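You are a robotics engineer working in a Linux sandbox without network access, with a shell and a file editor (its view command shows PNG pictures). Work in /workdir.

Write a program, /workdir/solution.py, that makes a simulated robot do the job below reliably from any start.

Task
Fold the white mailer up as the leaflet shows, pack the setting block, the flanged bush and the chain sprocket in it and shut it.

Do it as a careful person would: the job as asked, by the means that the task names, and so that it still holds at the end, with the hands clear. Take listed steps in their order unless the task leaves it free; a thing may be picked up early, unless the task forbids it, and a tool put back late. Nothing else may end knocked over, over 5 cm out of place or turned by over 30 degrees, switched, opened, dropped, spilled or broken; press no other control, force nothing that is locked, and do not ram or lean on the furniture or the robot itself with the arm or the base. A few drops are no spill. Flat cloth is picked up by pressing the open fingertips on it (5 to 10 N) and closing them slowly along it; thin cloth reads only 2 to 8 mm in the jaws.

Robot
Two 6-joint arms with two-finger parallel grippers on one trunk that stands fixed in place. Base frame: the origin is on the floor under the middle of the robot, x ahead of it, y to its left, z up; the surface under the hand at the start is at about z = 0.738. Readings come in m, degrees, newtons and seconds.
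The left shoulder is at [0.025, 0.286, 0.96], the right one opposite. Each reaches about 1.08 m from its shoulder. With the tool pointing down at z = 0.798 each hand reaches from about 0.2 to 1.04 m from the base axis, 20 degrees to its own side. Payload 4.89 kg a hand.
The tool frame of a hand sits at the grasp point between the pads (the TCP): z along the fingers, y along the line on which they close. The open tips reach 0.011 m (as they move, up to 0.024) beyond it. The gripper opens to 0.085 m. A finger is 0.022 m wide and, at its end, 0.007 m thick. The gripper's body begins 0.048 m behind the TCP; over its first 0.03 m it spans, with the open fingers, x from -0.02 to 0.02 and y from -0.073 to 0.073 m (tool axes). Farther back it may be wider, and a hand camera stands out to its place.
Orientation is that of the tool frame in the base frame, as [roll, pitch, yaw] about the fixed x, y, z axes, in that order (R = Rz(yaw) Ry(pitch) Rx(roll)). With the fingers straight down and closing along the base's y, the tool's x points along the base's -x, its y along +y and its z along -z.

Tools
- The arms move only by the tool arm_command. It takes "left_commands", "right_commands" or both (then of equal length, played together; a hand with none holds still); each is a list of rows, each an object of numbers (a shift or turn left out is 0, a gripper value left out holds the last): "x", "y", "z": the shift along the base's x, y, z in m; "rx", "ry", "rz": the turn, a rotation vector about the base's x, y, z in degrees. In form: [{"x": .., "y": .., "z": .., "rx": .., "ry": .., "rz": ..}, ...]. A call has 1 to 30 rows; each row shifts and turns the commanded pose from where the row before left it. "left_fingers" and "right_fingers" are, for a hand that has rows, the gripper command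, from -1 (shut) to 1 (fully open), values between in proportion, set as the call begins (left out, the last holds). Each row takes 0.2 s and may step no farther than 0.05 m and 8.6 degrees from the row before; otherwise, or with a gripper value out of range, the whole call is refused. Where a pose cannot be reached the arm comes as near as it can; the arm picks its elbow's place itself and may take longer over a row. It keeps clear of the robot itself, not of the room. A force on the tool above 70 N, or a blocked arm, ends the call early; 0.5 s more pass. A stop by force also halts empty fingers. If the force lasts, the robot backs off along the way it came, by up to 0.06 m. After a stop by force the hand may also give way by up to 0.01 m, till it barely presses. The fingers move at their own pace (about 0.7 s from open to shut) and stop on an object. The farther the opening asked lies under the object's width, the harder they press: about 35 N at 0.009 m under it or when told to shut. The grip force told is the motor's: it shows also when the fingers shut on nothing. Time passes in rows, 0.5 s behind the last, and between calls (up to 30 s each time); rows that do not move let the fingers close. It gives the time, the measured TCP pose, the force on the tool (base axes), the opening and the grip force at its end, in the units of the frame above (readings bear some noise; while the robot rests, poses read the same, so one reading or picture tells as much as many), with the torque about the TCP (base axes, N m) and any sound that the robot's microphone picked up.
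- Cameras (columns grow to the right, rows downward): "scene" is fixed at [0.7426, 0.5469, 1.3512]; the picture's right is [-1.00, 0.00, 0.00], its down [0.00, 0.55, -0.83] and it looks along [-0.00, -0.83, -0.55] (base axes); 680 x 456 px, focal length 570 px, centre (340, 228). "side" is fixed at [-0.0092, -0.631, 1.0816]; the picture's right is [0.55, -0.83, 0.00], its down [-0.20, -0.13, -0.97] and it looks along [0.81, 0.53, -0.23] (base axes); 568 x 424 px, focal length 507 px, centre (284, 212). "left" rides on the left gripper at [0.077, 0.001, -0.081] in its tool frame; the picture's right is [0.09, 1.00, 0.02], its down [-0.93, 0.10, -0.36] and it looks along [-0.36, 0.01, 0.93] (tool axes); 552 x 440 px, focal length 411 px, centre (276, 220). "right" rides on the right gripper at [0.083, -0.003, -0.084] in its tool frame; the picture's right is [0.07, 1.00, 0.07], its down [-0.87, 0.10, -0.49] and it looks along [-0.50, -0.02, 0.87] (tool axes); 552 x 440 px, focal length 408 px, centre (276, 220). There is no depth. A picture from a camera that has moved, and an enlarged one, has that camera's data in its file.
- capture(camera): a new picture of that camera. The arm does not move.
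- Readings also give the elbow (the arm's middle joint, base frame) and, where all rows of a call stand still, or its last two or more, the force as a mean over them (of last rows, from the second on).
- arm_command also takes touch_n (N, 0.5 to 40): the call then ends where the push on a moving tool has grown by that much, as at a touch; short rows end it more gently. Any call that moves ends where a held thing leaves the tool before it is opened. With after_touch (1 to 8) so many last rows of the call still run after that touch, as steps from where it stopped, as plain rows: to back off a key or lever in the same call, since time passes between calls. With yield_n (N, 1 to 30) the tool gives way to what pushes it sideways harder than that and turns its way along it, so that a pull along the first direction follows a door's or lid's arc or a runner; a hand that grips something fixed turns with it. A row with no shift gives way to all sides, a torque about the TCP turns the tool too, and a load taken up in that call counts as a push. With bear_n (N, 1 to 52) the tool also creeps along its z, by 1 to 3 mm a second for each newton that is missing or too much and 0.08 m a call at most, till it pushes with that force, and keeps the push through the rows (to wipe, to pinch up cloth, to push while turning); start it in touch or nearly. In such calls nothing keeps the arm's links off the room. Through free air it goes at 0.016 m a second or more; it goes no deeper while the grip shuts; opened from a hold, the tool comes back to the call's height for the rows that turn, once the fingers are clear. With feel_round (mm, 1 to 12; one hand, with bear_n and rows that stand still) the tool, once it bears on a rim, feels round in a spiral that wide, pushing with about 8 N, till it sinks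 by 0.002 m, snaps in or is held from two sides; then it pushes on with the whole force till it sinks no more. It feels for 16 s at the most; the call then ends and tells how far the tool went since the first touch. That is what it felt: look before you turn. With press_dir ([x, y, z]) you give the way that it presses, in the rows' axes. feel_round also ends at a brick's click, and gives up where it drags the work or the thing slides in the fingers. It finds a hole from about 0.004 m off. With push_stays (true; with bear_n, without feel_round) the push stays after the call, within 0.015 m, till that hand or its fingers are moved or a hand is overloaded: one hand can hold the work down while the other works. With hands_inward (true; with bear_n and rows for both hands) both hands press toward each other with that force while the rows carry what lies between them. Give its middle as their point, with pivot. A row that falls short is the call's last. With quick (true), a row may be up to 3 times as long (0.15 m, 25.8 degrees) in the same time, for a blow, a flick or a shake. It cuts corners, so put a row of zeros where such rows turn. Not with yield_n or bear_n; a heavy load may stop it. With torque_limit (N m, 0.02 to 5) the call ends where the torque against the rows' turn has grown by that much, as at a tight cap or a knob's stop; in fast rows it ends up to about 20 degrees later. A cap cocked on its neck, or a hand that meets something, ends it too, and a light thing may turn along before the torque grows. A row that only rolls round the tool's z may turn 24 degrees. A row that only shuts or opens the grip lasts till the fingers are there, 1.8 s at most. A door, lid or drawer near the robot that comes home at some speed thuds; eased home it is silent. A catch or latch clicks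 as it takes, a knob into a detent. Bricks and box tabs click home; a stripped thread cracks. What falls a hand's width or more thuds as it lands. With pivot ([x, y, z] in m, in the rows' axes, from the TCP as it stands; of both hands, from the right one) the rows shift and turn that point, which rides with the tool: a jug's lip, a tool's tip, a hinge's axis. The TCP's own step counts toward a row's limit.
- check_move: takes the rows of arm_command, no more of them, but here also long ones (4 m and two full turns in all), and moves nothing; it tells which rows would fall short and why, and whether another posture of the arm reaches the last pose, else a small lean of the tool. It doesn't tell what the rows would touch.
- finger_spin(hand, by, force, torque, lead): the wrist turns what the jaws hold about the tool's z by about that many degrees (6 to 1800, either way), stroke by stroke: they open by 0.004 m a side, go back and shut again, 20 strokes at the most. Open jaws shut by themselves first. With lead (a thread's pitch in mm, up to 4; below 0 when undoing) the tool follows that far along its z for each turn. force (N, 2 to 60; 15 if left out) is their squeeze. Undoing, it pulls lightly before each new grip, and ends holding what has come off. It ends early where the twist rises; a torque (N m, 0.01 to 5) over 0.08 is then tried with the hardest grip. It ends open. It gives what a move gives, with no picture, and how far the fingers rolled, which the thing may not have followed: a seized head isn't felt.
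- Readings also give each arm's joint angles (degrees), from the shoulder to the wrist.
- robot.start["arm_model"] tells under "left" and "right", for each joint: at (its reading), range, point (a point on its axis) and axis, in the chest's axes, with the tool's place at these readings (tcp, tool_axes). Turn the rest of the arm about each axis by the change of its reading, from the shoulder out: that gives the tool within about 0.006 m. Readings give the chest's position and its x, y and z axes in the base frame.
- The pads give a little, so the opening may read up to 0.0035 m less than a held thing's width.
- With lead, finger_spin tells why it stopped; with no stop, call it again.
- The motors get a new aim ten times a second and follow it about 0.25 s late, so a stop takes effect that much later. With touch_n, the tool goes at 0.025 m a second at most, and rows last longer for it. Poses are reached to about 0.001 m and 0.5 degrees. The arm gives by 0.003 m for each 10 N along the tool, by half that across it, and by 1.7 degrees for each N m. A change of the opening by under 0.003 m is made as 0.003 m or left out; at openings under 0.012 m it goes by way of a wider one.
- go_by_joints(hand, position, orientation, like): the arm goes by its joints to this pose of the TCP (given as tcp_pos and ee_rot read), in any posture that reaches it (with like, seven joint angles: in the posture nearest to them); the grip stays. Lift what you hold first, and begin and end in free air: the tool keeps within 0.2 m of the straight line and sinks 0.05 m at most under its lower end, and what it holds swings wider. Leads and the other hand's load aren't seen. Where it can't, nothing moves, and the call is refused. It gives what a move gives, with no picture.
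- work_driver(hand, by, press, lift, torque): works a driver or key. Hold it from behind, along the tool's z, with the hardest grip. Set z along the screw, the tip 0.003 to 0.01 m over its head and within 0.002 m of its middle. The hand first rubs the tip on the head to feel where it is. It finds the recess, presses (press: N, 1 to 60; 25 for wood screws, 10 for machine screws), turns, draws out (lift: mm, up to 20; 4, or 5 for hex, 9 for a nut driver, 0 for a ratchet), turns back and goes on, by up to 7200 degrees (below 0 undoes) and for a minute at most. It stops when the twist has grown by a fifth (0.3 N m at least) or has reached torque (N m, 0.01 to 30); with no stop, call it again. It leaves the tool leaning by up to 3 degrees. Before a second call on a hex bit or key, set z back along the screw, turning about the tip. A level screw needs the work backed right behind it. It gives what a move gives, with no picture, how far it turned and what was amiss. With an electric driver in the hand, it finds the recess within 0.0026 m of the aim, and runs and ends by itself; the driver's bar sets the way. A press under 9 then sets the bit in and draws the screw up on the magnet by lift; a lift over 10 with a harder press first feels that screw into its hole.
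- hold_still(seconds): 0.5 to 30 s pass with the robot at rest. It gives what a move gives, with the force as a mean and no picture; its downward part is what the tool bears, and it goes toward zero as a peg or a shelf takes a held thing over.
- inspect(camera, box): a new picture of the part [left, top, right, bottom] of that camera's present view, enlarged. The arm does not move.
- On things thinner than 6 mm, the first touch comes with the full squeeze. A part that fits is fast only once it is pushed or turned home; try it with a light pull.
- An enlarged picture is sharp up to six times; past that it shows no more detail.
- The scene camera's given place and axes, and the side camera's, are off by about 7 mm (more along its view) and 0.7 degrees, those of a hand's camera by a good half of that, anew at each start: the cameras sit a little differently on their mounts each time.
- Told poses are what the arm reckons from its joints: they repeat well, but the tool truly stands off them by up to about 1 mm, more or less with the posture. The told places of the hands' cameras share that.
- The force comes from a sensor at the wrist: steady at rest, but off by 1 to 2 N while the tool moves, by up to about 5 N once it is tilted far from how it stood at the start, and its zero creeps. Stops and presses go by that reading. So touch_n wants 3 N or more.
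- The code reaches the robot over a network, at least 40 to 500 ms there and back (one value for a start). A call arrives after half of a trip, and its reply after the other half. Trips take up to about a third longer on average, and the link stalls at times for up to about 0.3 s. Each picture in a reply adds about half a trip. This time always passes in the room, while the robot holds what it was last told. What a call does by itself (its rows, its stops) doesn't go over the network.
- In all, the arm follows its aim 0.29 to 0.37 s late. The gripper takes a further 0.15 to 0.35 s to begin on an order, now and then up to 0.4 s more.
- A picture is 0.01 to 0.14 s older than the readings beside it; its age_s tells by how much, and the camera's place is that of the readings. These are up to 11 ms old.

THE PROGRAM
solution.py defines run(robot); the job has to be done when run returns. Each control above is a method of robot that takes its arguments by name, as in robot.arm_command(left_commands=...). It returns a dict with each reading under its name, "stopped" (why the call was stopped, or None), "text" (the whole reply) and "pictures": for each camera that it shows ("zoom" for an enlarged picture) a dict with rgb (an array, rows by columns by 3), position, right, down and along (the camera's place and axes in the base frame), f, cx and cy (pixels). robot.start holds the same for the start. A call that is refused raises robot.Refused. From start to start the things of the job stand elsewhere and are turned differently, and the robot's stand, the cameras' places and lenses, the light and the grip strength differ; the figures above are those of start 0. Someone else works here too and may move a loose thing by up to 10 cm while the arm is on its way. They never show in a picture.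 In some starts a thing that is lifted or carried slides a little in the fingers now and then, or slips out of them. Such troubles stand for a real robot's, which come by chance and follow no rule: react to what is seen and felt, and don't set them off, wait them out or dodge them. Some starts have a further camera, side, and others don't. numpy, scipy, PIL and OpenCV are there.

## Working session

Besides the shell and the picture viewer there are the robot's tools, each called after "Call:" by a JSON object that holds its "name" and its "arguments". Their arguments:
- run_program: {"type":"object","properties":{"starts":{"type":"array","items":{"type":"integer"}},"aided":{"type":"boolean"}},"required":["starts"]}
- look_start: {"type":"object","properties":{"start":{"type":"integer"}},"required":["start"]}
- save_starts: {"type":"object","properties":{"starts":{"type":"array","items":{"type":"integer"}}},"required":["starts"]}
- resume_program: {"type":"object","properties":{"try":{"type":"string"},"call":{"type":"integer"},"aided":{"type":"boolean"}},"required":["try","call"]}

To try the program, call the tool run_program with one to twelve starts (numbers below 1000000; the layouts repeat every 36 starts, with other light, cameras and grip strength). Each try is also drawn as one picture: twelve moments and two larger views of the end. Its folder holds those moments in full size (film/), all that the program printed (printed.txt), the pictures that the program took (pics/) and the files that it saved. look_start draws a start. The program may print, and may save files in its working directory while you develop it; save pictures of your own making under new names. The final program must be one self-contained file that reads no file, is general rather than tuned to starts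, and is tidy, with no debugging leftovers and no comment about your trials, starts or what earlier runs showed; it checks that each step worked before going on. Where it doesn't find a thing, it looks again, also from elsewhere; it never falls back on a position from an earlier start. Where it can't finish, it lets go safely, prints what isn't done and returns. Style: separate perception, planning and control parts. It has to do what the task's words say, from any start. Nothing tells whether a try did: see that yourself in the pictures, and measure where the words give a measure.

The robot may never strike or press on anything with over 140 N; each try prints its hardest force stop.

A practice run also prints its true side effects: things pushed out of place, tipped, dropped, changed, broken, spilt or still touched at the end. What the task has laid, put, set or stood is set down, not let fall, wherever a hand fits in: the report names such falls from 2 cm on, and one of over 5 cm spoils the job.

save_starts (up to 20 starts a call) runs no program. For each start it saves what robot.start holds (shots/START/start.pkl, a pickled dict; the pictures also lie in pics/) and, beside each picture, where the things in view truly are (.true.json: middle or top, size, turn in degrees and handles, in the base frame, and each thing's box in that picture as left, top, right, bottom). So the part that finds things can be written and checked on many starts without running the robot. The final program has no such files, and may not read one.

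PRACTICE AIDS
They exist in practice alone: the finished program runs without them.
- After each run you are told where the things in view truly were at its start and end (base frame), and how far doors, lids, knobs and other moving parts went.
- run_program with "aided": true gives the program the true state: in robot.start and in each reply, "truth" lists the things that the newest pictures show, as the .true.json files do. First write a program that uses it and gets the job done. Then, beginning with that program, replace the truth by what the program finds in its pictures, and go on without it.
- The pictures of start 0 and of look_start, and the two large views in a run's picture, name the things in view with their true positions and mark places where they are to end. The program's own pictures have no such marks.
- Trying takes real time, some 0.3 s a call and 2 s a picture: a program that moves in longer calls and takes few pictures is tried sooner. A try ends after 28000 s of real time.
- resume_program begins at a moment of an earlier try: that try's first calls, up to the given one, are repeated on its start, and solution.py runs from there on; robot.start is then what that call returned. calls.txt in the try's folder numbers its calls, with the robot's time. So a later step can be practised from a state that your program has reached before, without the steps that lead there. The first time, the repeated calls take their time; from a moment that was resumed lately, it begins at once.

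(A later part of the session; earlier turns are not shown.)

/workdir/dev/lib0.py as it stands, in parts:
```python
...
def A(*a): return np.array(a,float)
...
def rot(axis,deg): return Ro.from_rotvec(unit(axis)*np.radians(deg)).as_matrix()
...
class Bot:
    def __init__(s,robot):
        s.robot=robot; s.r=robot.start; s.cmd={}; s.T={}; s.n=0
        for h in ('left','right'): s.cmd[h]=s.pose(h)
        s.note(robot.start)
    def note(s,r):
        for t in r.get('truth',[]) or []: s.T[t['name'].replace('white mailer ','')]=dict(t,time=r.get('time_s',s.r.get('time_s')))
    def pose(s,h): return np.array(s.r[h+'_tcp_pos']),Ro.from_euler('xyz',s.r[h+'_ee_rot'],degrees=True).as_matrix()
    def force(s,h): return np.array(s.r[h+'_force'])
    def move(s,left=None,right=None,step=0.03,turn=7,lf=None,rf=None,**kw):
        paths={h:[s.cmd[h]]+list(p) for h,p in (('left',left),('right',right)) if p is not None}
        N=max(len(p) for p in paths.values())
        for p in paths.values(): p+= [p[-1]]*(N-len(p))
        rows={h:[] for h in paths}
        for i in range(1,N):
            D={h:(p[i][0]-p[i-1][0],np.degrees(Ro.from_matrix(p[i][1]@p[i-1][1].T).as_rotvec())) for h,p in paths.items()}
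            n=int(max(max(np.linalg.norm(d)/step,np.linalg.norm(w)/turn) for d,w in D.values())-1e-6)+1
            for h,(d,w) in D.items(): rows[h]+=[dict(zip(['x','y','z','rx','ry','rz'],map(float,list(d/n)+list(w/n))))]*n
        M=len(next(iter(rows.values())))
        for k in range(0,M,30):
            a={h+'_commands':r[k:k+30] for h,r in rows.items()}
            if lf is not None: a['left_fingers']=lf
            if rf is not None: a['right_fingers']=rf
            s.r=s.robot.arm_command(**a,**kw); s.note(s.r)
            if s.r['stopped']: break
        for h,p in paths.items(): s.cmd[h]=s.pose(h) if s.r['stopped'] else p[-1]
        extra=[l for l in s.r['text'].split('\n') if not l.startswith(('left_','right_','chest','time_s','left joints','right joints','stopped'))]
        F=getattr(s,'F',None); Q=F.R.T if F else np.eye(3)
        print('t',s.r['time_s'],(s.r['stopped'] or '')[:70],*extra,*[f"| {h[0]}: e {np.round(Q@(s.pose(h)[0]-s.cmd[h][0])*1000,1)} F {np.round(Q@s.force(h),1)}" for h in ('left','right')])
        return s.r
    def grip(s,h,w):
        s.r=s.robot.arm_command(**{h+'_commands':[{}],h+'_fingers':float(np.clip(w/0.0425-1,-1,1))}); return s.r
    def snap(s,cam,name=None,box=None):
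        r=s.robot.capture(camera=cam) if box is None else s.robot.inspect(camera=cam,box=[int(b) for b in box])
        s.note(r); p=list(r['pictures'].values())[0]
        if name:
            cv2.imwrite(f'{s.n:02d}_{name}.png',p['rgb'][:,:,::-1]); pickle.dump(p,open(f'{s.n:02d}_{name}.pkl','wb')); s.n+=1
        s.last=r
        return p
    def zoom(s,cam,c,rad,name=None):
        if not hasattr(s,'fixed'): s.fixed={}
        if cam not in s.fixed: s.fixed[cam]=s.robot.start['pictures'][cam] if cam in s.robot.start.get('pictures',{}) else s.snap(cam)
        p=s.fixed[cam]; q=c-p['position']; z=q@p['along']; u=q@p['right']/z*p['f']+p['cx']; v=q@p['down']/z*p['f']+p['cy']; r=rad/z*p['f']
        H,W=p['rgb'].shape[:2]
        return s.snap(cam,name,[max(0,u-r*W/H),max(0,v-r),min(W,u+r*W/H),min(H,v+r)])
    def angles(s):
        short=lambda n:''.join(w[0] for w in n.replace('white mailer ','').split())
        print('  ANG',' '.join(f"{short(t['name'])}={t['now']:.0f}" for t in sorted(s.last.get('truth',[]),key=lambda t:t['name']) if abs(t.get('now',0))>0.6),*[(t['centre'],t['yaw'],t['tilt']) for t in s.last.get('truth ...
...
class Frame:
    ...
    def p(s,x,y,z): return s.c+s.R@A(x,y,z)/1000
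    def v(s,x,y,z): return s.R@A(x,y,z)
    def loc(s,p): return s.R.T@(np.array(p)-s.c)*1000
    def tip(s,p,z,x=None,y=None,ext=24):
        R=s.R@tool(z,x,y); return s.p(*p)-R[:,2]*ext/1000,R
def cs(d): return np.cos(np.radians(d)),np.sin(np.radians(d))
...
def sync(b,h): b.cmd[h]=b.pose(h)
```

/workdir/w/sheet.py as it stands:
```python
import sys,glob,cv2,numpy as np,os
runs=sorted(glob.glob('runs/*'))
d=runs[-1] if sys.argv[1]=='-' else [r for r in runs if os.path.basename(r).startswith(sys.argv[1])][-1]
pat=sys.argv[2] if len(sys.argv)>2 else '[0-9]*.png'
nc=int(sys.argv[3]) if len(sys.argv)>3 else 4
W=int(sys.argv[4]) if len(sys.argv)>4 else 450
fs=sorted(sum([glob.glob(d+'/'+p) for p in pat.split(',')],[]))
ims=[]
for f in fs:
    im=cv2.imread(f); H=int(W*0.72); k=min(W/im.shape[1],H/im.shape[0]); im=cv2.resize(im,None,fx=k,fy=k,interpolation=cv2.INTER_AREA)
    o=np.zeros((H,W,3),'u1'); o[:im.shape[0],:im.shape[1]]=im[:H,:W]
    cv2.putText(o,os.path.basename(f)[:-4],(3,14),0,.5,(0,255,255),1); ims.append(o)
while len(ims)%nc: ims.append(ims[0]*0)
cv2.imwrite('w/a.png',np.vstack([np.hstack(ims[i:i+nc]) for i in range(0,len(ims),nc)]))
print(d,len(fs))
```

Call:
{"name": "run_program", "arguments": {"starts": [28], "aided": true}}

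```text
start 28: the program ran to its end; ended at 51 s after 27 calls; force stops 0; side effects: spares box is still touched; picture: runs/011_start28/film.png
truly, at the start (base frame, m): white mailer middle [0.739, -0.076, 0.746], turned -87.0 degrees; setting block middle [0.897, 0.148, 0.754], turned -17.0 degrees; white mailer inside top [0.743, -0.076, 0.747], turned -87.0 degrees; flanged bush middle [0.927, -0.371, 0.754], turned -156.0 degrees; chain sprocket middle [0.758, 0.278, 0.755], turned 176.0 degrees; white mailer right inner wall middle [0.747, -0.238, 0.746], turned to 0.0 degrees (shut 90.0, open 0.0); white mailer right front ear middle [0.67, -0.182, 0.746], turned to -0.0 degrees (shut 90.0, open 0.0); white mailer right wall top middle [0.746, -0.211, 0.746], turned to -0.0 degrees (shut 90.0, open 0.0); white mailer right outer wall middle [0.744, -0.184, 0.746], turned to -0.0 degrees (shut 90.0, open 0.0); white mailer left front ear middle [0.659, 0.022, 0.746], turned to -0.0 degrees (shut 90.0, open 0.0); white mailer left inner wall middle [0.73, 0.087, 0.746], turned to 0.0 degrees (shut 90.0, open 0.0); white mailer left wall top middle [0.731, 0.06, 0.746], turned to -0.0 degrees (shut 90.0, open 0.0); white mailer right back ear middle [0.819, -0.174, 0.746], turned to 0.0 degrees (shut 90.0, open 0.0); white mailer left outer wall middle [0.733, 0.032, 0.746], turned to -0.0 degrees (shut 90.0, open 0.0); white mailer front wall middle [0.663, -0.08, 0.746], turned to 0.0 degrees (shut 90.0, open 0.0); white mailer left back ear middle [0.808, 0.03, 0.746], turned to 0.0 degrees (shut 90.0, open 0.0)
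truly, at the end (base frame, m): white mailer middle [0.742, -0.075, 0.746], turned -86.0 degrees; setting block middle [0.897, 0.148, 0.754], turned -17.0 degrees; white mailer inside top [0.746, -0.075, 0.747], turned -86.0 degrees; flanged bush middle [0.927, -0.371, 0.754], turned -156.0 degrees; chain sprocket middle [0.758, 0.278, 0.755], turned 176.0 degrees; white mailer front wall middle [0.667, -0.081, 0.746], turned to 0.2 degrees (shut 90.0, open 0.0); white mailer left outer wall middle [0.734, 0.033, 0.746], turned to 0.0 degrees (shut 90.0, open 0.0); white mailer right outer wall middle [0.751, -0.183, 0.746], turned to 0.1 degrees (shut 90.0, open 0.0); white mailer left front ear middle [0.66, 0.021, 0.746], turned to 0.0 degrees (shut 90.0, open 0.0); white mailer right front ear middle [0.676, -0.183, 0.746], turned to 0.0 degrees (shut 90.0, open 0.0); white mailer left wall top middle [0.732, 0.06, 0.746], turned to -0.0 degrees (shut 90.0, open 0.0); white mailer right wall top middle [0.753, -0.21, 0.746], turned to -0.2 degrees (shut 90.0, open 0.0); white mailer back wall middle [0.818, -0.069, 0.746], turned to 0.0 degrees (shut 90.0, open 0.0); white mailer right back ear middle [0.825, -0.171, 0.746], turned to 0.0 degrees (shut 90.0, open 0.0); white mailer left back ear middle [0.809, 0.032, 0.746], turned to 0.0 degrees (shut 90.0, open 0.0); white mailer right inner wall middle [0.755, -0.237, 0.746], turned to -0.0 degrees (shut 90.0, open 0.0)
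truly, parts that move: white mailer right inner wall turns from 90 (shut) to 0 (open) degrees: 0 at the start, 0 to 8.2 on the way, -0 at the end; white mailer right front ear turns from 90 (shut) to 0 (open) degrees: -0 at the start, -0 to -0 on the way, 0 at the end; white mailer right wall top turns from 90 (shut) to 0 (open) degrees: -0 at the start, -0.3 to 9 on the way, -0.2 at the end; white mailer right outer wall turns from 90 (shut) to 0 (open) degrees: -0 at the start, -0 to 10.5 on the way, 0.1 at the end; white mailer left front ear turns from 90 (shut) to 0 (open) degrees: -0 at the start, -0 to -0 on the way, 0 at the end; white mailer left inner wall turns from 90 (shut) to 0 (open) degrees: 0 at the start, 0 to 0 on the way, -0 at the end; white mailer left wall top turns from 90 (shut) to 0 (open) degrees: -0 at the start, -0 to -0 on the way, -0 at the end; white mailer right back ear turns from 90 (shut) to 0 (open) degrees: 0 at the start, 0 to 0 on the way, 0 at the end
0.2 -0.4  0.4]
t 7.2  | l: e [-0.2 -0.2 -5.7] F [ -3.2 -13.   40. ] | r: e [-0.1 -1.6  0.2] F [-0.4  0.1  0. ]
pad on table
t 9.1  | l: e [-0.2 -0.2 -5.7] F [ -2.8 -11.7  38.9] | r: e [-0.2 -1.4 -4.4] F [ 0.3 -4.3 10.4]
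t 10.7  | l: e [-0.2 -0.2 -5.7] F [ -2.9 -11.5  38.9] | r: e [-0.1 -0.8  0.1] F [ 0.2 -5.6  9.4]
t 12.4  | l: e [-0.2 -0.1 -5.7] F [ -2.8 -11.5  39.4] | r: e [ 0.3  3.7 -0.1] F [-1.5  6.3  9.9]
pad on card
t 14.9  | l: e [-0.2 -0.  -5.7] F [ -2.1 -10.9  38.8] | r: e [-0.1 -3.4 -3.5] F [ 1.6 -2.   5.3]
t 16.7  | l: e [-0.2 -0.  -5.7] F [ -2.9 -11.2  38.8] | r: e [-0.1 -3.4 -3.6] F [ 1.3 -3.3  8.8]
t 18.2  | l: e [-0.1  0.1 -5.7] F [ -2.7 -11.6  39.2] | r: e [-2.4  0.9  0. ] F [-4.2  0.3  5.9]
t 19.7  | l: e [-0.1  0.1 -5.7] F [ -2.6 -11.4  38.9] | r: e [3.7 0.1 0.1] F [4.7 0.2 7.3]
  ANG  ([0.739, -0.076, 0.746], -87.0, 0)
side panel, inner pad face
t 22.5  | l: e [-0.1  0.2 -5.7] F [ -2.7 -11.7  39.6] | r: e [-2.2  0.5 -4.1] F [-0.5 -0.4  0.3]
t 23.5  | l: e [-0.1  0.2 -5.7] F [ -2.8 -11.3  39.4] | r: e [-1.6 -0.  -3.9] F [-0.5 -0.7  2.9]
t 25.0 stopped in row 4 (right hand): the force on the tool changed by as muc | l: e [-0.1  0.3 -5.7] F [ -2.2 -10.9  39. ] | r: e [0. 0. 0.] F [-1.2 -0.7  1.6]
z 0.8377392542152595
t 26.7  | l: e [-0.1  0.3 -5.7] F [ -2.8 -10.8  38.8] | r: e [-0.4  0.2 -0.3] F [-0.6 -0.8  2.4]
t 28.3  | l: e [-0.1  0.5 -5.8] F [ -2.9 -11.1  39.1] | r: e [-3.3  0.4 -0.3] F [5.7 2.1 0.6]
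[-0.0003  0.0004 -0.0003]
t 33.6  | l: e [-0.1  0.6 -5.8] F [ -2.4 -10.7  39.1] | r: e [-1.   0.3 -1. ] F [ 2.5 -1.  -0.7]
  ANG riw=8 row=10 rwt=9 ([0.739, -0.076, 0.746], -87.0, 0)
t 34.6  | l: e [-0.1  0.6 -5.8] F [ -3.4 -10.5  39.4] | r: e [-0.5 -0.5  1. ] F [ 0.1  0.3 -0.2]
t 35.9  | l: e [-0.1  0.6 -5.8] F [ -1.9 -10.4  38.9] | r: e [-1.  -0.2  0.5] F [-0.6  0.1 -0.2]
  ANG  ([0.739, -0.076, 0.746], -87.0, 0)
front wall
t 40.0  | l: e [-0.1  0.7 -5.8] F [ -2.2 -10.3  38.7] | r: e [-0.6 -0.9  0.9] F [ 0.2 -0.   0.3]
t 42.2 stopped in row 8 (right hand): the force on the tool changed by as muc | l: e [-0.1  0.8 -5.8] F [-2.1 -9.7 39.1] | r: e [0. 0. 0.] F [0.3 0.3 1.8]
z 0.9377392542152485
t 43.1  | l: e [-0.1  0.8 -5.8] F [ -2.5 -10.3  39.2] | r: e [-0.4 -1.   0.1] F [-0.7 -0.1  0. ]
t 44.8  | l: e [-0.2  1.2 -5.7] F [-2.6 -8.7 38.2] | r: e [ 0.1  5.2 -0.5] F [ 1.3 -7.9  2.5]
[ 0.0001  0.0027 -0.0005]
t 50.8  | l: e [-0.5  2.2 -5.8] F [-2.  -5.2 38.7] | r: e [-0.6 37.7  0.2] F [-0.4  0.1 -0.3]
  ANG  ([0.742, -0.075, 0.746], -86.0, 0)
```

```bash
cd /workdir; python3 w/sheet.py - '[0-9]*.png' 3 500; cut -c1-330 $(ls -d runs/* | tail -1)/printed.txt | head -18
```

```text
runs/011_start28 3
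t 3.5  | l: e [ 0.2 -0.7 -1. ] F [-0.9 -2.  -0.7] | r: e [-0.1 -0.7 -0.1] F [-0.4  0.  -0.2]
t 4.9  | l: e [-0.  -0.2 -0.5] F [-0.7 -2.4 -0.4] | r: e [ 0.1 -0.4 -0.3] F [ 0.2 -0.4  0.4]
t 7.2  | l: e [-0.2 -0.2 -5.7] F [ -3.2 -13.   40. ] | r: e [-0.1 -1.6  0.2] F [-0.4  0.1  0. ]
pad on table
t 9.1  | l: e [-0.2 -0.2 -5.7] F [ -2.8 -11.7  38.9] | r: e [-0.2 -1.4 -4.4] F [ 0.3 -4.3 10.4]
t 10.7  | l: e [-0.2 -0.2 -5.7] F [ -2.9 -11.5  38.9] | r: e [-0.1 -0.8  0.1] F [ 0.2 -5.6  9.4]
t 12.4  | l: e [-0.2 -0.1 -5.7] F [ -2.8 -11.5  39.4] | r: e [ 0.3  3.7 -0.1] F [-1.5  6.3  9.9]
pad on card
t 14.9  | l: e [-0.2 -0.  -5.7] F [ -2.1 -10.9  38.8] | r: e [-0.1 -3.4 -3.5] F [ 1.6 -2.   5.3]
t 16.7  | l: e [-0.2 -0.  -5.7] F [ -2.9 -11.2  38.8] | r: e [-0.1 -3.4 -3.6] F [ 1.3 -3.3  8.8]
t 18.2  | l: e [-0.1  0.1 -5.7] F [ -2.7 -11.6  39.2] | r: e [-2.4  0.9  0. ] F [-4.2  0.3  5.9]
t 19.7  | l: e [-0.1  0.1 -5.7] F [ -2.6 -11.4  38.9] | r: e [3.7 0.1 0.1] F [4.7 0.2 7.3]
  ANG  ([0.739, -0.076, 0.746], -87.0, 0)
side panel, inner pad face
t 22.5  | l: e [-0.1  0.2 -5.7] F [ -2.7 -11.7  39.6] | r: e [-2.2  0.5 -4.1] F [-0.5 -0.4  0.3]
t 23.5  | l: e [-0.1  0.2 -5.7] F [ -2.8 -11.3  39.4] | r: e [-1.6 -0.  -3.9] F [-0.5 -0.7  2.9]
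t 25.0 stopped in row 4 (right hand): the force on the tool changed by as muc | l: e [-0.1  0.3 -5.7] F [ -2.2 -10.9  39. ] | r: e [0. 0. 0.] F [-1.2 -0.7  1.6]
z 0.8377392542152595
```

View /workdir/w/a.png

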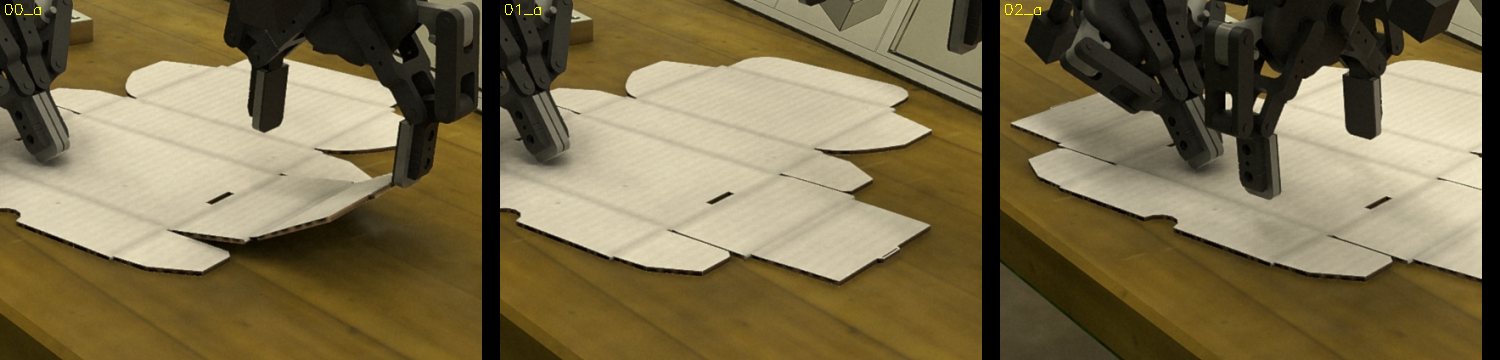

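```bash
cd /workdir; cat >> dev/lib0.py <<'E'
def mailer_frame(b,z):
    T=b.T; m=T['white mailer']; t=m['time']
    ref={'front wall':(0,-51.5),'back wall':(0,51.5),'left outer wall':(-83,0),'right outer wall':(83,0)}
    P=[(np.array(v)/1000,np.array(T[k]['pivot'][:2])) for k,v in ref.items() if k in T and T[k]['time']==t]+[(np.zeros(2),np.array(m['centre'][:2]))]
    a=np.array([p[0] for p in P]); c=np.array([p[1] for p in P]); a0=a-a.mean(0); c0=c-c.mean(0)
    yaw=m['yaw']
    if len(P)>3:
        y2=np.degrees(np.arctan2((a0[:,0]*c0[:,1]-a0[:,1]*c0[:,0]).sum(),(a0*c0).sum())); yaw=yaw+np.clip((y2-yaw+180)%360-180,-.5,.5)
    o=c.mean(0)-rot([0,0,1],yaw)[:2,:2]@a.mean(0)
    return Frame([o[0],o[1],z],yaw)
def about(F,pose,pt,axis,deg):
    Q=rot(F.v(*axis),deg); c=F.p(*pt); return c+Q@(pose[0]-c),Q@pose[1]
E
cat > dev/e1.py <<'E'
def run(robot):
    b=Bot(robot)
    F=b.F=Frame([0.739,-0.076,0.7445],-87)
    G=Frame([0.668,-0.06,0.7445],-100)
    dr=lambda F,z:F.tip((0,10,z),(0,0,-1),x=(0,-1,0),ext=11)
    for k in range(2):
        b.move(left=[dr(F,100),dr(F,8)])
        b.move(left=[b.cmd['left']]*6,bear_n=12)
        sync(b,'left'); z=F.loc(b.pose('left')[0])[2]-11; print(z)
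        b.move(left=[dr(G,z)],bear_n=12,step=0.01,turn=3)
        sync(b,'left')
        b.move(left=[dr(G,150)],lf=1); b.snap('left','a'); b.angles()
        F=b.F=mailer_frame(b,0.7445)
    g=lambda y:F.tip((35,y,1.5),(0,1,0),x=(1,0,0))
    b.move(left=[(A(0.6,0.3,1.0),b.cmd['left'][1])],right=[F.tip((135,-150,150),(0,0,-1),x=(1,0,0)),g(-130)],rf=-0.3)
    b.move(right=[g(-76)])
    b.zoom('scene',F.p(0,-50,20),0.1,'a'); b.angles()
    b.grip('right',0)
    def show(): print('   torque',np.round(F.R.T@(np.array(b.r['right_wrist_torque'])+np.cross(b.pose('right')[0]-F.p(0,-51.5,1.5),b.force('right'))),2),b.r['right_gripper_width'])
    at=lambda a:about(F,g(-76),(0,-51.5,1.5),(-1,0,0),a)
    def turn(a0,a1):
        b.move(right=[at(a) for a in np.linspace(a0,a1,int(abs(a1-a0)/5)+2)[1:]]+[at(a1)]*3); show()
        b.zoom('scene',F.p(0,-50,20),0.1,'a'); b.angles()
    turn(0,30);turn(30,60);turn(60,90)
    def rel():
        b.grip('right',0.05); b.move(right=[b.cmd['right']]*6); show(); b.zoom('scene',F.p(0,-50,20),0.1,'a'); b.angles()
    rel()
    b.grip('right',0); turn(90,110); rel()
    b.grip('right',0); turn(110,130); rel()
    robot.hold_still(seconds=20); b.zoom('scene',F.p(0,-50,20),0.1); b.angles()
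E
cat dev/lib0.py dev/e1.py > solution.py
```

```text
(no output)
```

Call:
{"name": "run_program", "arguments": {"starts": [28], "aided": true}}

```text
start 28: the program ran to its end; ended at 72 s after 37 calls; force stops 0; side effects: spares box front is still touched; picture: runs/012_start28/film.png
truly, at the start (base frame, m): white mailer middle [0.739, -0.076, 0.746], turned -87.0 degrees; setting block middle [0.897, 0.148, 0.754], turned -17.0 degrees; white mailer inside top [0.743, -0.076, 0.747], turned -87.0 degrees; flanged bush middle [0.927, -0.371, 0.754], turned -156.0 degrees; chain sprocket middle [0.758, 0.278, 0.755], turned 176.0 degrees; white mailer right inner wall middle [0.747, -0.238, 0.746], turned to 0.0 degrees (shut 90.0, open 0.0); white mailer right front ear middle [0.67, -0.182, 0.746], turned to -0.0 degrees (shut 90.0, open 0.0); white mailer right wall top middle [0.746, -0.211, 0.746], turned to -0.0 degrees (shut 90.0, open 0.0); white mailer right outer wall middle [0.744, -0.184, 0.746], turned to -0.0 degrees (shut 90.0, open 0.0); white mailer left front ear middle [0.659, 0.022, 0.746], turned to -0.0 degrees (shut 90.0, open 0.0); white mailer left inner wall middle [0.73, 0.087, 0.746], turned to 0.0 degrees (shut 90.0, open 0.0); white mailer left wall top middle [0.731, 0.06, 0.746], turned to -0.0 degrees (shut 90.0, open 0.0); white mailer right back ear middle [0.819, -0.174, 0.746], turned to 0.0 degrees (shut 90.0, open 0.0); white mailer left outer wall middle [0.733, 0.032, 0.746], turned to -0.0 degrees (shut 90.0, open 0.0); white mailer front wall middle [0.663, -0.08, 0.746], turned to 0.0 degrees (shut 90.0, open 0.0); white mailer left back ear middle [0.808, 0.03, 0.746], turned to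 0.0 degrees (shut 90.0, open 0.0)
truly, at the end (base frame, m): white mailer middle [0.713, -0.069, 0.746], turned -99.0 degrees; setting block middle [0.897, 0.148, 0.754], turned -17.0 degrees; white mailer inside top [0.717, -0.069, 0.748], turned -99.0 degrees; flanged bush middle [0.927, -0.371, 0.754], turned -156.0 degrees; chain sprocket middle [0.758, 0.278, 0.755], turned 176.0 degrees; white mailer front wall middle [0.641, -0.058, 0.757], turned to 26.9 degrees (shut 90.0, open 0.0); white mailer right front ear middle [0.627, -0.159, 0.757], turned to 0.3 degrees (shut 90.0, open 0.0); white mailer right outer wall middle [0.697, -0.175, 0.746], turned to 0.9 degrees (shut 90.0, open 0.0); white mailer right wall top middle [0.693, -0.203, 0.747], turned to -0.0 degrees (shut 90.0, open 0.0); white mailer left front ear middle [0.657, 0.043, 0.756], turned to 0.0 degrees (shut 90.0, open 0.0); white mailer right inner wall middle [0.689, -0.23, 0.747], turned to -0.0 degrees (shut 90.0, open 0.0); white mailer back wall middle [0.789, -0.08, 0.746], turned to -0.3 degrees (shut 90.0, open 0.0); white mailer right back ear middle [0.772, -0.181, 0.746], turned to 0.1 degrees (shut 90.0, open 0.0); white mailer left outer wall middle [0.73, 0.038, 0.746], turned to 0.2 degrees (shut 90.0, open 0.0); white mailer left wall top middle [0.734, 0.066, 0.746], turned to -0.0 degrees (shut 90.0, open 0.0); white mailer left back ear middle [0.802, 0.021, 0.746], turned to 0.1 degrees (shut 90.0, open 0.0)
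truly, parts that move: white mailer right inner wall turns from 90 (shut) to 0 (open) degrees: 0 at the start, 0 to 0 on the way, -0 at the end; white mailer right front ear turns from 90 (shut) to 0 (open) degrees: -0 at the start, -0 to 0.3 on the way, 0.3 at the end; white mailer right wall top turns from 90 (shut) to 0 (open) degrees: -0 at the start, -0 to -0 on the way, -0 at the end; white mailer right outer wall turns from 90 (shut) to 0 (open) degrees: -0 at the start, -0 to 0.9 on the way, 0.9 at the end; white mailer left front ear turns from 90 (shut) to 0 (open) degrees: -0 at the start, -0 to -0 on the way, 0 at the end; white mailer left inner wall turns from 90 (shut) to 0 (open) degrees: 0 at the start, 0 to 0 on the way, 0 at the end; white mailer left wall top turns from 90 (shut) to 0 (open) degrees: -0 at the start, -0 to -0 on the way, -0 at the end; white mailer right back ear turns from 90 (shut) to 0 (open) degrees: 0 at the start, 0 to 0.1 on the way, 0.1 at the end
76
t 8.8  | l: e [ 0.8  2.  -2. ] F [-0.7  3.4  7.2] | r: e [ 0.3 -0.3  0.1] F [-0.2 -0.3 -0.7]
t 9.8 stopped in row 3 (left hand): the held thing left the tool; the comman | l: e [0. 0. 0.] F [-0.3  0.4 -1. ] | r: e [ 0.4 -0.1  0. ] F [-0.2 -0.2 -1. ]
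  ANG  ([0.674, -0.064, 0.746], -97.0, 0)
t 11.8  | l: e [ 0.   0.6 -0.2] F [-1.1  0.3  0. ] | r: e [ 0.3 -0.1  0. ] F [ 0.3 -0.4 -0.6]
t 13.6  | l: e [ 0.4  0.6 -6.1] F [-2.9 -3.8 11.9] | r: e [ 0.3 -0.4  0.2] F [ 0.2  0.  -0.4]
1.8999999999999115
t 14.5  | l: e [-0.2  1.6  0.4] F [-0.6  3.3  9. ] | r: e [ 0.3 -0.3  0.1] F [-0.7 -0.2  0. ]
t 16.2  | l: e [-0.5 -2.1 -5.9] F [-0.3 -0.5 -0.5] | r: e [ 0.3  0.  -0.2] F [-0.2 -0.5  0. ]
  ANG  ([0.669, -0.061, 0.746], -99.0, 0)
t 22.1  | l: e [ 0.6 -2.4 -5.9] F [-0.4  0.2 -0.2] | r: e [-0.2 -0.3 -0.7] F [-2.3  3.8  1.1]
t 23.2  | l: e [ 0.6 -2.5 -5.8] F [-1.1  0.5  0. ] | r: e [-0.1 -3.8 -1.1] F [-2.1 -9.   0.4]
  ANG  ([0.669, -0.061, 0.746], -99.0, 0)
t 27.4  | l: e [ 0.6 -2.5 -5.8] F [-0.9  0.4 -0.4] | r: e [-0.1 -0.3  0.5] F [-1.6  3.5  6. ]
   torque [-0.12 -0.34 -0.07] 0.0036
  ANG fw=26 ([0.674, -0.062, 0.746], -99.0, 0)
t 30.2  | l: e [ 0.5 -2.6 -5.8] F [-0.8  0.7 -0.5] | r: e [ 0.4 -0.6  2.7] F [-1.3  4.   7.9]
   torque [-0.06 -0.46  0.1 ] 0.0044
  ANG fw=54 ([0.674, -0.062, 0.746], -99.0, 0)
t 33.0  | l: e [ 0.5 -2.6 -5.8] F [-0.8  0.6 -0.2] | r: e [0.3 0.8 5.7] F [-1.2  4.1 12.4]
   torque [ 0.21 -0.7   0.22] 0.0036
  ANG fw=86 ([0.673, -0.062, 0.746], -99.0, 0)
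t 36.9  | l: e [ 0.5 -2.5 -5.9] F [-0.9  0.3 -0.3] | r: e [0.6 0.8 5.9] F [ 0.4  0.2 -0.2]
   torque [-0.02  0.1   0.03] 0.0503
  ANG fw=44 ([0.695, -0.066, 0.746], -98.0, 0)
t 40.1 stopped in row 5 (right hand): the held thing left the tool; the comma | l: e [ 0.5 -2.6 -5.8] F [-0.4 -0.3  0.1] | r: e [0. 0. 0.] F [-0.3 -1.1  0.5]
   torque [ 0.26 -0.06  0.03] 0.0
  ANG bw=-1 fw=27 ([0.714, -0.069, 0.747], -99.0, 1)
t 43.7  | l: e [ 0.5 -2.5 -5.9] F [-0.6 -0.3  0.3] | r: e [0.2 0.2 0.2] F [-0.5 -1.7  0.4]
   torque [ 0.33 -0.09  0.02] 0.0503
  ANG fw=34 ([0.703, -0.068, 0.746], -99.0, 1)
t 48.0  | l: e [ 0.5 -2.5 -5.9] F [-1.2 -0.4  0.3] | r: e [-0.2 -0.3 -0.2] F [-0.8 -2.6  0.3]
   torque [ 0.27 -0.21  0.15] 0.0
  ANG fw=28 ([0.714, -0.069, 0.746], -99.0, 0)
t 51.4  | l: e [ 0.5 -2.6 -5.8] F [-1.4 -0.2  0.4] | r: e [-0.4  0.3  1.1] F [-1.2 -1.8  2.5]
   torque [ 0.46 -0.25  0.17] 0.0503
  ANG fw=27 row=1 ([0.714, -0.069, 0.746], -99.0, 0)
  ANG fw=27 row=1 ([0.713, -0.069, 0.746], -99.0, 0)
```

```bash
cd /workdir; python3 w/sheet.py - '[0-9]*.png' 4 400; cut -c1-330 $(ls -d runs/* | tail -1)/printed.txt | head -22
```

```text
runs/012_start28 11
t 4.5  | l: e [ 0.1  0.6 -0.6] F [ 0.8  0.3 -0.5] | r: e [ 0.3 -0.1  0. ] F [-0.3 -0.1 -0.4]
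t 6.3  | l: e [ 0.3  0.7 -5.7] F [-3.8 -3.1 12.3] | r: e [ 0.3 -0.4  0.2] F [-0.7  0.  -0.7]
2.299999999999976
t 8.8  | l: e [ 0.8  2.  -2. ] F [-0.7  3.4  7.2] | r: e [ 0.3 -0.3  0.1] F [-0.2 -0.3 -0.7]
t 9.8 stopped in row 3 (left hand): the held thing left the tool; the comman | l: e [0. 0. 0.] F [-0.3  0.4 -1. ] | r: e [ 0.4 -0.1  0. ] F [-0.2 -0.2 -1. ]
  ANG  ([0.674, -0.064, 0.746], -97.0, 0)
t 11.8  | l: e [ 0.   0.6 -0.2] F [-1.1  0.3  0. ] | r: e [ 0.3 -0.1  0. ] F [ 0.3 -0.4 -0.6]
t 13.6  | l: e [ 0.4  0.6 -6.1] F [-2.9 -3.8 11.9] | r: e [ 0.3 -0.4  0.2] F [ 0.2  0.  -0.4]
1.8999999999999115
t 14.5  | l: e [-0.2  1.6  0.4] F [-0.6  3.3  9. ] | r: e [ 0.3 -0.3  0.1] F [-0.7 -0.2  0. ]
t 16.2  | l: e [-0.5 -2.1 -5.9] F [-0.3 -0.5 -0.5] | r: e [ 0.3  0.  -0.2] F [-0.2 -0.5  0. ]
  ANG  ([0.669, -0.061, 0.746], -99.0, 0)
t 22.1  | l: e [ 0.6 -2.4 -5.9] F [-0.4  0.2 -0.2] | r: e [-0.2 -0.3 -0.7] F [-2.3  3.8  1.1]
t 23.2  | l: e [ 0.6 -2.5 -5.8] F [-1.1  0.5  0. ] | r: e [-0.1 -3.8 -1.1] F [-2.1 -9.   0.4]
  ANG  ([0.669, -0.061, 0.746], -99.0, 0)
t 27.4  | l: e [ 0.6 -2.5 -5.8] F [-0.9  0.4 -0.4] | r: e [-0.1 -0.3  0.5] F [-1.6  3.5  6. ]
   torque [-0.12 -0.34 -0.07] 0.0036
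  ANG fw=26 ([0.674, -0.062, 0.746], -99.0, 0)
t 30.2  | l: e [ 0.5 -2.6 -5.8] F [-0.8  0.7 -0.5] | r: e [ 0.4 -0.6  2.7] F [-1.3  4.   7.9]
   torque [-0.06 -0.46  0.1 ] 0.0044
  ANG fw=54 ([0.674, -0.062, 0.746], -99.0, 0)
t 33.0  | l: e [ 0.5 -2.6 -5.8] F [-0.8  0.6 -0.2] | r: e [0.3 0.8 5.7] F [-1.2  4.1 12.4]
```

View /workdir/w/a.png

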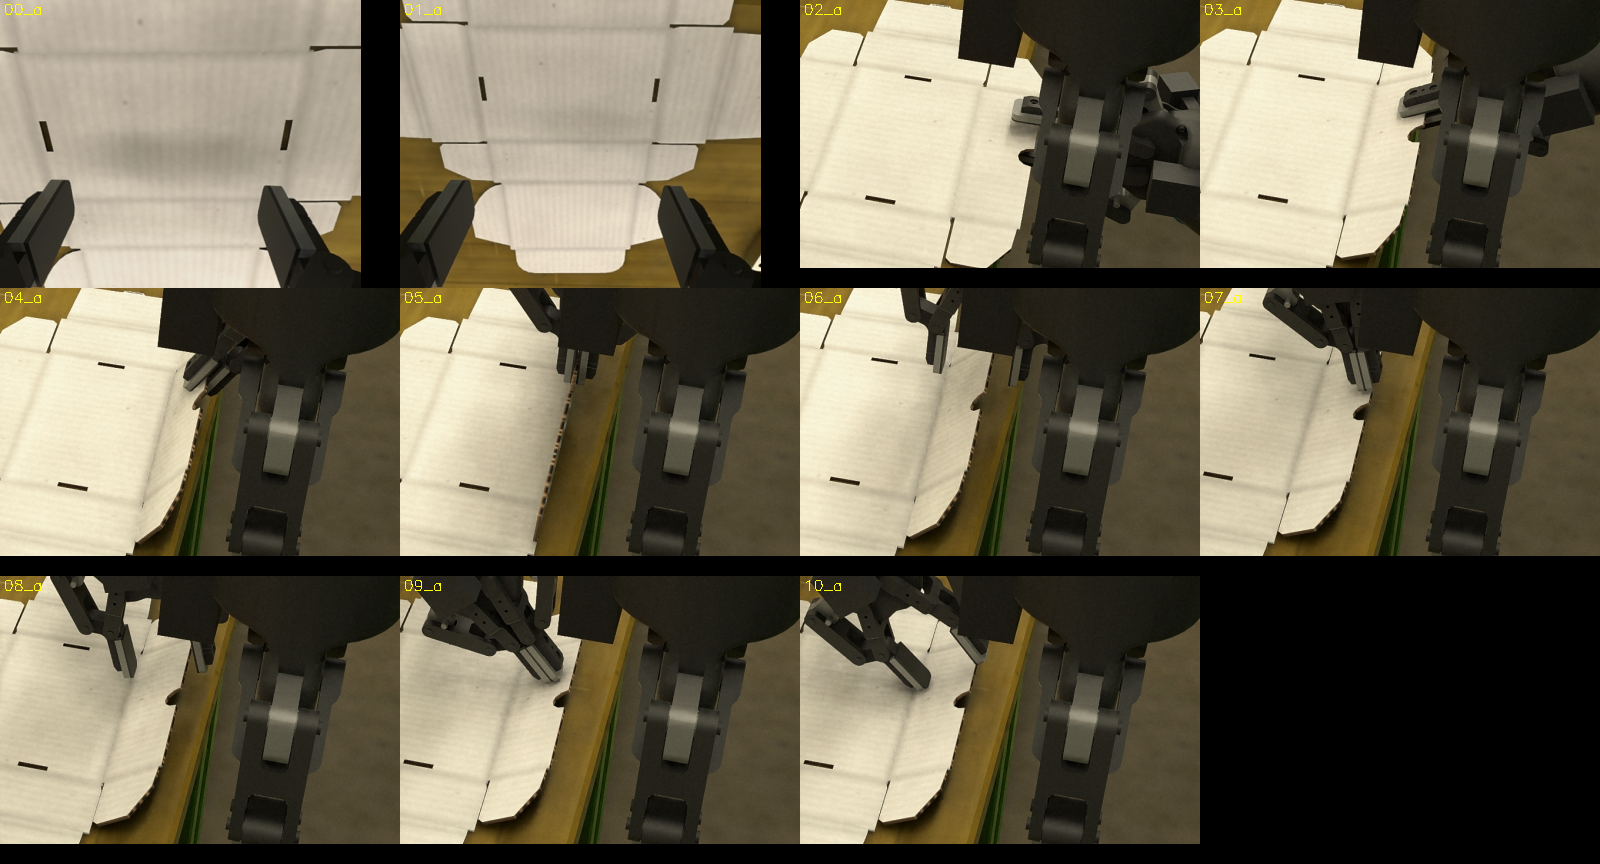

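```bash
cd /workdir; cat runs/012_start28/calls.txt | head -22 | tr '\n' ';'; python3 - <<'E'
s=open('dev/lib0.py').read()
s=s.replace("        paths={h:[s.cmd[h]]","""        for h in ('left','right'):
            if h in s.dirty and {'left':left,'right':right}[h] is not None: s.cmd[h]=s.pose(h); s.dirty.discard(h)
        paths={h:[s.cmd[h]]""")
s=s.replace("s.n=0\n","s.n=0; s.dirty=set()\n")
s=s.replace("    def grip(s,h,w):","""    def settle(s,**kw):
        g={h:[s.cmd[h]] for h in kw}
        for h in kw: s.cmd[h]=s.pose(h)
        s.move(**g)
    def grip(s,h,w):""")
open('dev/lib0.py','w').write(s)
E
cat > dev/e1.py <<'E'
def run(robot):
    b=Bot(robot)
    b.snap('scene'); b.angles()
    F=b.F=mailer_frame(b,0.7445)
    c,s=cs(45)
    hold=lambda z:F.tip((-50,22,z),(s,0,-c),x=(-1,0,0))
    b.move(left=[hold(100)],lf=-1); b.move(left=[hold(18)]); b.settle(left=1)
    b.move(left=[b.cmd['left']]*8,bear_n=25,press_dir=[0,0,-1],push_stays=True)
    look=lambda n=None:(b.zoom('side',F.p(0,-50,20),0.1,n),b.angles())
    b.grip('right',0.06); look('a')
    b.move(right=[b.rel('right',F.v(0,-0.01,0.08))]); look()
    robot.hold_still(seconds=20); look('a')
    c2,s2=cs(12)
    v=lambda y,z:F.tip((45,y,z),(-s2,0,-c2),x=(1,0,0))
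    b.move(right=[v(-125,110),v(-115,22)],rf=-1); b.settle(right=1)
    def at(a):
        c,s=cs(a); r=38
        y=-51.5-r*c-1.5*s; z=1.5+r*s-1.5*c
        return v(y-7,z+2.3)
    b.move(right=[v(-105,22),v(-75,28),at(90)],step=0.008)
    for a,dw in ((90,0),(90,20),(110,0),(130,0),(130,0),(130,20),(150,0),(170,0),(178,0),(178,20)):
        b.move(right=[at(x) for x in range(90,a,10)]+[at(a)]*5)
        if dw: robot.hold_still(seconds=dw)
        look()
        b.move(right=[at(x) for x in range(a,89,-10)]+[v(-75,28),v(-115,22)]+[v(-115,22)]*4)
        print('  after',a,dw); look('r%d'%a)
        b.move(right=[v(-75,28),at(90)],step=0.01)
    b.move(right=[v(-75,28),v(-115,22)])
    robot.hold_still(seconds=30); look('a')
E
cat dev/lib0.py dev/e1.py > solution.py
```

```text
1 4.5 s arm_command;2 6.3 s arm_command;3 8.8 s arm_command;4 9.8 s arm_command;5 9.9 s capture;6 11.8 s arm_command;7 13.6 s arm_command;8 14.5 s arm_command;9 16.2 s arm_command;10 16.2 s capture;11 22.1 s arm_command;12 23.2 s arm_command;13 23.2 s inspect;14 24.7 s arm_command;15 27.4 s arm_command;16 27.5 s inspect;17 30.2 s arm_command;18 30.2 s inspect;19 33.0 s arm_command;20 33.0 s inspect;21 35.0 s arm_command;22 36.9 s arm_command;
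```

Call:
{"name": "resume_program", "arguments": {"try": "012_start28", "call": 20, "aided": true}}

```text
start 28: the program ran to its end; ended at 247 s after 71 calls; force stops 0; side effects: spares box is still touched; picture: runs/013_start28/film.png
truly, at the start (base frame, m): white mailer middle [0.739, -0.076, 0.746], turned -87.0 degrees; setting block middle [0.897, 0.148, 0.754], turned -17.0 degrees; white mailer inside top [0.743, -0.076, 0.747], turned -87.0 degrees; flanged bush middle [0.927, -0.371, 0.754], turned -156.0 degrees; chain sprocket middle [0.758, 0.278, 0.755], turned 176.0 degrees; white mailer right inner wall middle [0.747, -0.238, 0.746], turned to 0.0 degrees (shut 90.0, open 0.0); white mailer right front ear middle [0.67, -0.182, 0.746], turned to -0.0 degrees (shut 90.0, open 0.0); white mailer right wall top middle [0.746, -0.211, 0.746], turned to -0.0 degrees (shut 90.0, open 0.0); white mailer right outer wall middle [0.744, -0.184, 0.746], turned to -0.0 degrees (shut 90.0, open 0.0); white mailer left front ear middle [0.659, 0.022, 0.746], turned to -0.0 degrees (shut 90.0, open 0.0); white mailer left inner wall middle [0.73, 0.087, 0.746], turned to 0.0 degrees (shut 90.0, open 0.0); white mailer left wall top middle [0.731, 0.06, 0.746], turned to -0.0 degrees (shut 90.0, open 0.0); white mailer right back ear middle [0.819, -0.174, 0.746], turned to 0.0 degrees (shut 90.0, open 0.0); white mailer left outer wall middle [0.733, 0.032, 0.746], turned to -0.0 degrees (shut 90.0, open 0.0); white mailer front wall middle [0.663, -0.08, 0.746], turned to 0.0 degrees (shut 90.0, open 0.0); white mailer left back ear middle [0.808, 0.03, 0.746], turned to 0.0 degrees (shut 90.0, open 0.0)
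truly, at the end (base frame, m): white mailer middle [0.676, -0.063, 0.746], turned -97.0 degrees; setting block middle [0.897, 0.148, 0.754], turned -17.0 degrees; white mailer inside top [0.68, -0.064, 0.747], turned -97.0 degrees; flanged bush middle [0.927, -0.371, 0.754], turned -156.0 degrees; chain sprocket middle [0.758, 0.278, 0.755], turned 176.0 degrees; white mailer left outer wall middle [0.689, 0.044, 0.746], turned to 0.0 degrees (shut 90.0, open 0.0); white mailer left back ear middle [0.762, 0.03, 0.746], turned to 0.1 degrees (shut 90.0, open 0.0); white mailer left wall top middle [0.692, 0.072, 0.746], turned to -0.0 degrees (shut 90.0, open 0.0); white mailer right front ear middle [0.601, -0.151, 0.771], turned to -43.1 degrees (shut 90.0, open 0.0); white mailer front wall middle [0.628, -0.058, 0.77], turned to 95.8 degrees (shut 90.0, open 0.0); white mailer back wall middle [0.752, -0.072, 0.746], turned to -0.0 degrees (shut 90.0, open 0.0); white mailer left front ear middle [0.623, 0.04, 0.771], turned to -43.1 degrees (shut 90.0, open 0.0); white mailer left inner wall middle [0.695, 0.099, 0.746], turned to -0.0 degrees (shut 90.0, open 0.0); white mailer left lid wing middle [0.837, 0.008, 0.746], turned to 0.0 degrees (shut 90.0, open 0.0); white mailer right outer wall middle [0.664, -0.171, 0.746], turned to -0.0 degrees (shut 90.0, open 0.0); white mailer lid middle [0.826, -0.081, 0.746], turned to 0.1 degrees (shut 90.0, open 0.0)
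truly, parts that move: white mailer right inner wall turns from 90 (shut) to 0 (open) degrees: 0 at the start, 0 to 0 on the way, -0 at the end; white mailer right front ear turns from 90 (shut) to 0 (open) degrees: -0 at the start, -75.3 to 0.3 on the way, -43.1 at the end; white mailer right wall top turns from 90 (shut) to 0 (open) degrees: -0 at the start, -0 to -0 on the way, 0 at the end; white mailer right outer wall turns from 90 (shut) to 0 (open) degrees: -0 at the start, -0 to 0.2 on the way, -0 at the end; white mailer left front ear turns from 90 (shut) to 0 (open) degrees: -0 at the start, -75.3 to -0 on the way, -43.1 at the end; white mailer left inner wall turns from 90 (shut) to 0 (open) degrees: 0 at the start, 0 to 0 on the way, -0 at the end; white mailer left wall top turns from 90 (shut) to 0 (open) degrees: -0 at the start, -0 to -0 on the way, -0 at the end; white mailer right back ear turns from 90 (shut) to 0 (open) degrees: 0 at the start, 0 to 0.1 on the way, 0.1 at the end

t 125.8  | l: e [-0.9  2.2 -8.4] F [ 0.2 -4.3 24.9] | r: e [ 0.6 -0.9  0.2] F [ 0.2  0.2 -0.2]
  after 130 0
  ANG fw=68 ([0.676, -0.063, 0.746], -97.0, 0)
t 128.1  | l: e [-0.9  2.2 -8.4] F [ 0.2 -4.1 24.9] | r: e [ 0.9 -1.1  0.3] F [-0.4 -1.1 -1.3]
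t 130.6  | l: e [-0.9  2.2 -8.4] F [ 0.4 -3.7 24.7] | r: e [ 0.4 -1.1  1.2] F [-0.4 -2.2  3. ]
  ANG fw=120 ([0.676, -0.063, 0.746], -97.0, 0)
t 154.3  | l: e [-0.9  2.2 -8.4] F [ 0.4 -3.6 24.9] | r: e [ 0.8 -1.3  0.2] F [-0.4  0.8  0.5]
  after 130 20
  ANG fw=71 ([0.676, -0.063, 0.746], -97.0, 0)
t 156.7  | l: e [-0.9  2.2 -8.4] F [ 0.5 -3.9 24.4] | r: e [ 1.  -1.   0.3] F [-0.3 -1.1  0.4]
t 159.5  | l: e [-0.9  2.2 -8.3] F [ 0.8 -3.2 24.6] | r: e [ 0.3 -1.8  2.8] F [-1.4 -3.6  5.6]
  ANG fw=136 lfe=-4 rfe=-4 ([0.676, -0.063, 0.746], -97.0, 0)
t 163.1  | l: e [-0.9  2.3 -8.4] F [ 0.2 -4.1 24.8] | r: e [ 0.6 -1.5  0.9] F [-0.   0.7  0.7]
  after 150 0
  ANG fw=76 lfe=-1 rfe=-1 ([0.676, -0.063, 0.746], -97.0, 0)
t 165.5  | l: e [-0.9  2.3 -8.4] F [ 0.2 -3.7 24.7] | r: e [ 0.5 -1.4  0.2] F [ 0.2 -0.9  0. ]
t 168.7  | l: e [-1.   2.2 -8.3] F [ 0.2 -2.7 23.8] | r: e [ 0.3 -1.4  8.6] F [-0.3 -5.8 19.9]
  ANG fw=149 lfe=-34 rfe=-34 ([0.676, -0.063, 0.746], -97.0, 0)
t 172.7  | l: e [-0.9  2.3 -8.4] F [-0.2 -5.5 25.3] | r: e [ 0.9 -1.3  0.2] F [-0.1  0.8  0.5]
  after 170 0
  ANG fw=83 lfe=-17 rfe=-17 ([0.676, -0.063, 0.746], -97.0, 0)
t 175.0  | l: e [-0.9  2.3 -8.4] F [-0.4 -5.6 25.2] | r: e [ 1.2 -1.7 -0.2] F [-0.5 -0.6  0. ]
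t 178.5  | l: e [-0.9  2.3 -8.3] F [ 0.1 -4.3 24.6] | r: e [ 0.3 -0.3  8.5] F [-1.7 -2.1 18.8]
  ANG fw=159 lfe=-72 rfe=-72 ([0.676, -0.063, 0.746], -97.0, 0)
t 182.5  | l: e [-0.9  2.4 -8.4] F [-0.3 -4.9 25.2] | r: e [ 0.9 -1.6  0.1] F [-0.2  0.6  0.2]
  after 178 0
  ANG fw=89 lfe=-35 rfe=-35 ([0.676, -0.063, 0.746], -97.0, 0)
t 184.9  | l: e [-0.9  2.4 -8.4] F [-0.  -5.2 25.4] | r: e [ 0.9 -2.   0.7] F [0.  0.  0.1]
t 188.3  | l: e [-0.9  2.4 -8.3] F [ 0.1 -4.1 24.7] | r: e [ 0.5 -1.2  8.1] F [-0.1 -2.7 18. ]
  ANG fw=160 lfe=-75 rfe=-75 ([0.676, -0.063, 0.746], -97.0, 0)
t 212.8  | l: e [-0.9  2.5 -8.4] F [-0.1 -4.9 25.1] | r: e [ 0.9 -2.6 -0.1] F [-0.4  0.5  0.3]
  after 178 20
  ANG fw=96 lfe=-43 rfe=-43 ([0.676, -0.063, 0.746], -97.0, 0)
t 215.2  | l: e [-0.9  2.5 -8.4] F [-0.1 -4.7 24.8] | r: e [ 0.4 -2.   0.2] F [0.1 0.3 0.3]
t 216.5  | l: e [-0.9  2.5 -8.4] F [-0.1 -4.3 24.8] | r: e [ 1.2 -2.6  0.4] F [-0.5  0.7  0.3]
  ANG fw=96 lfe=-43 rfe=-43 ([0.676, -0.063, 0.746], -97.0, 0)
```

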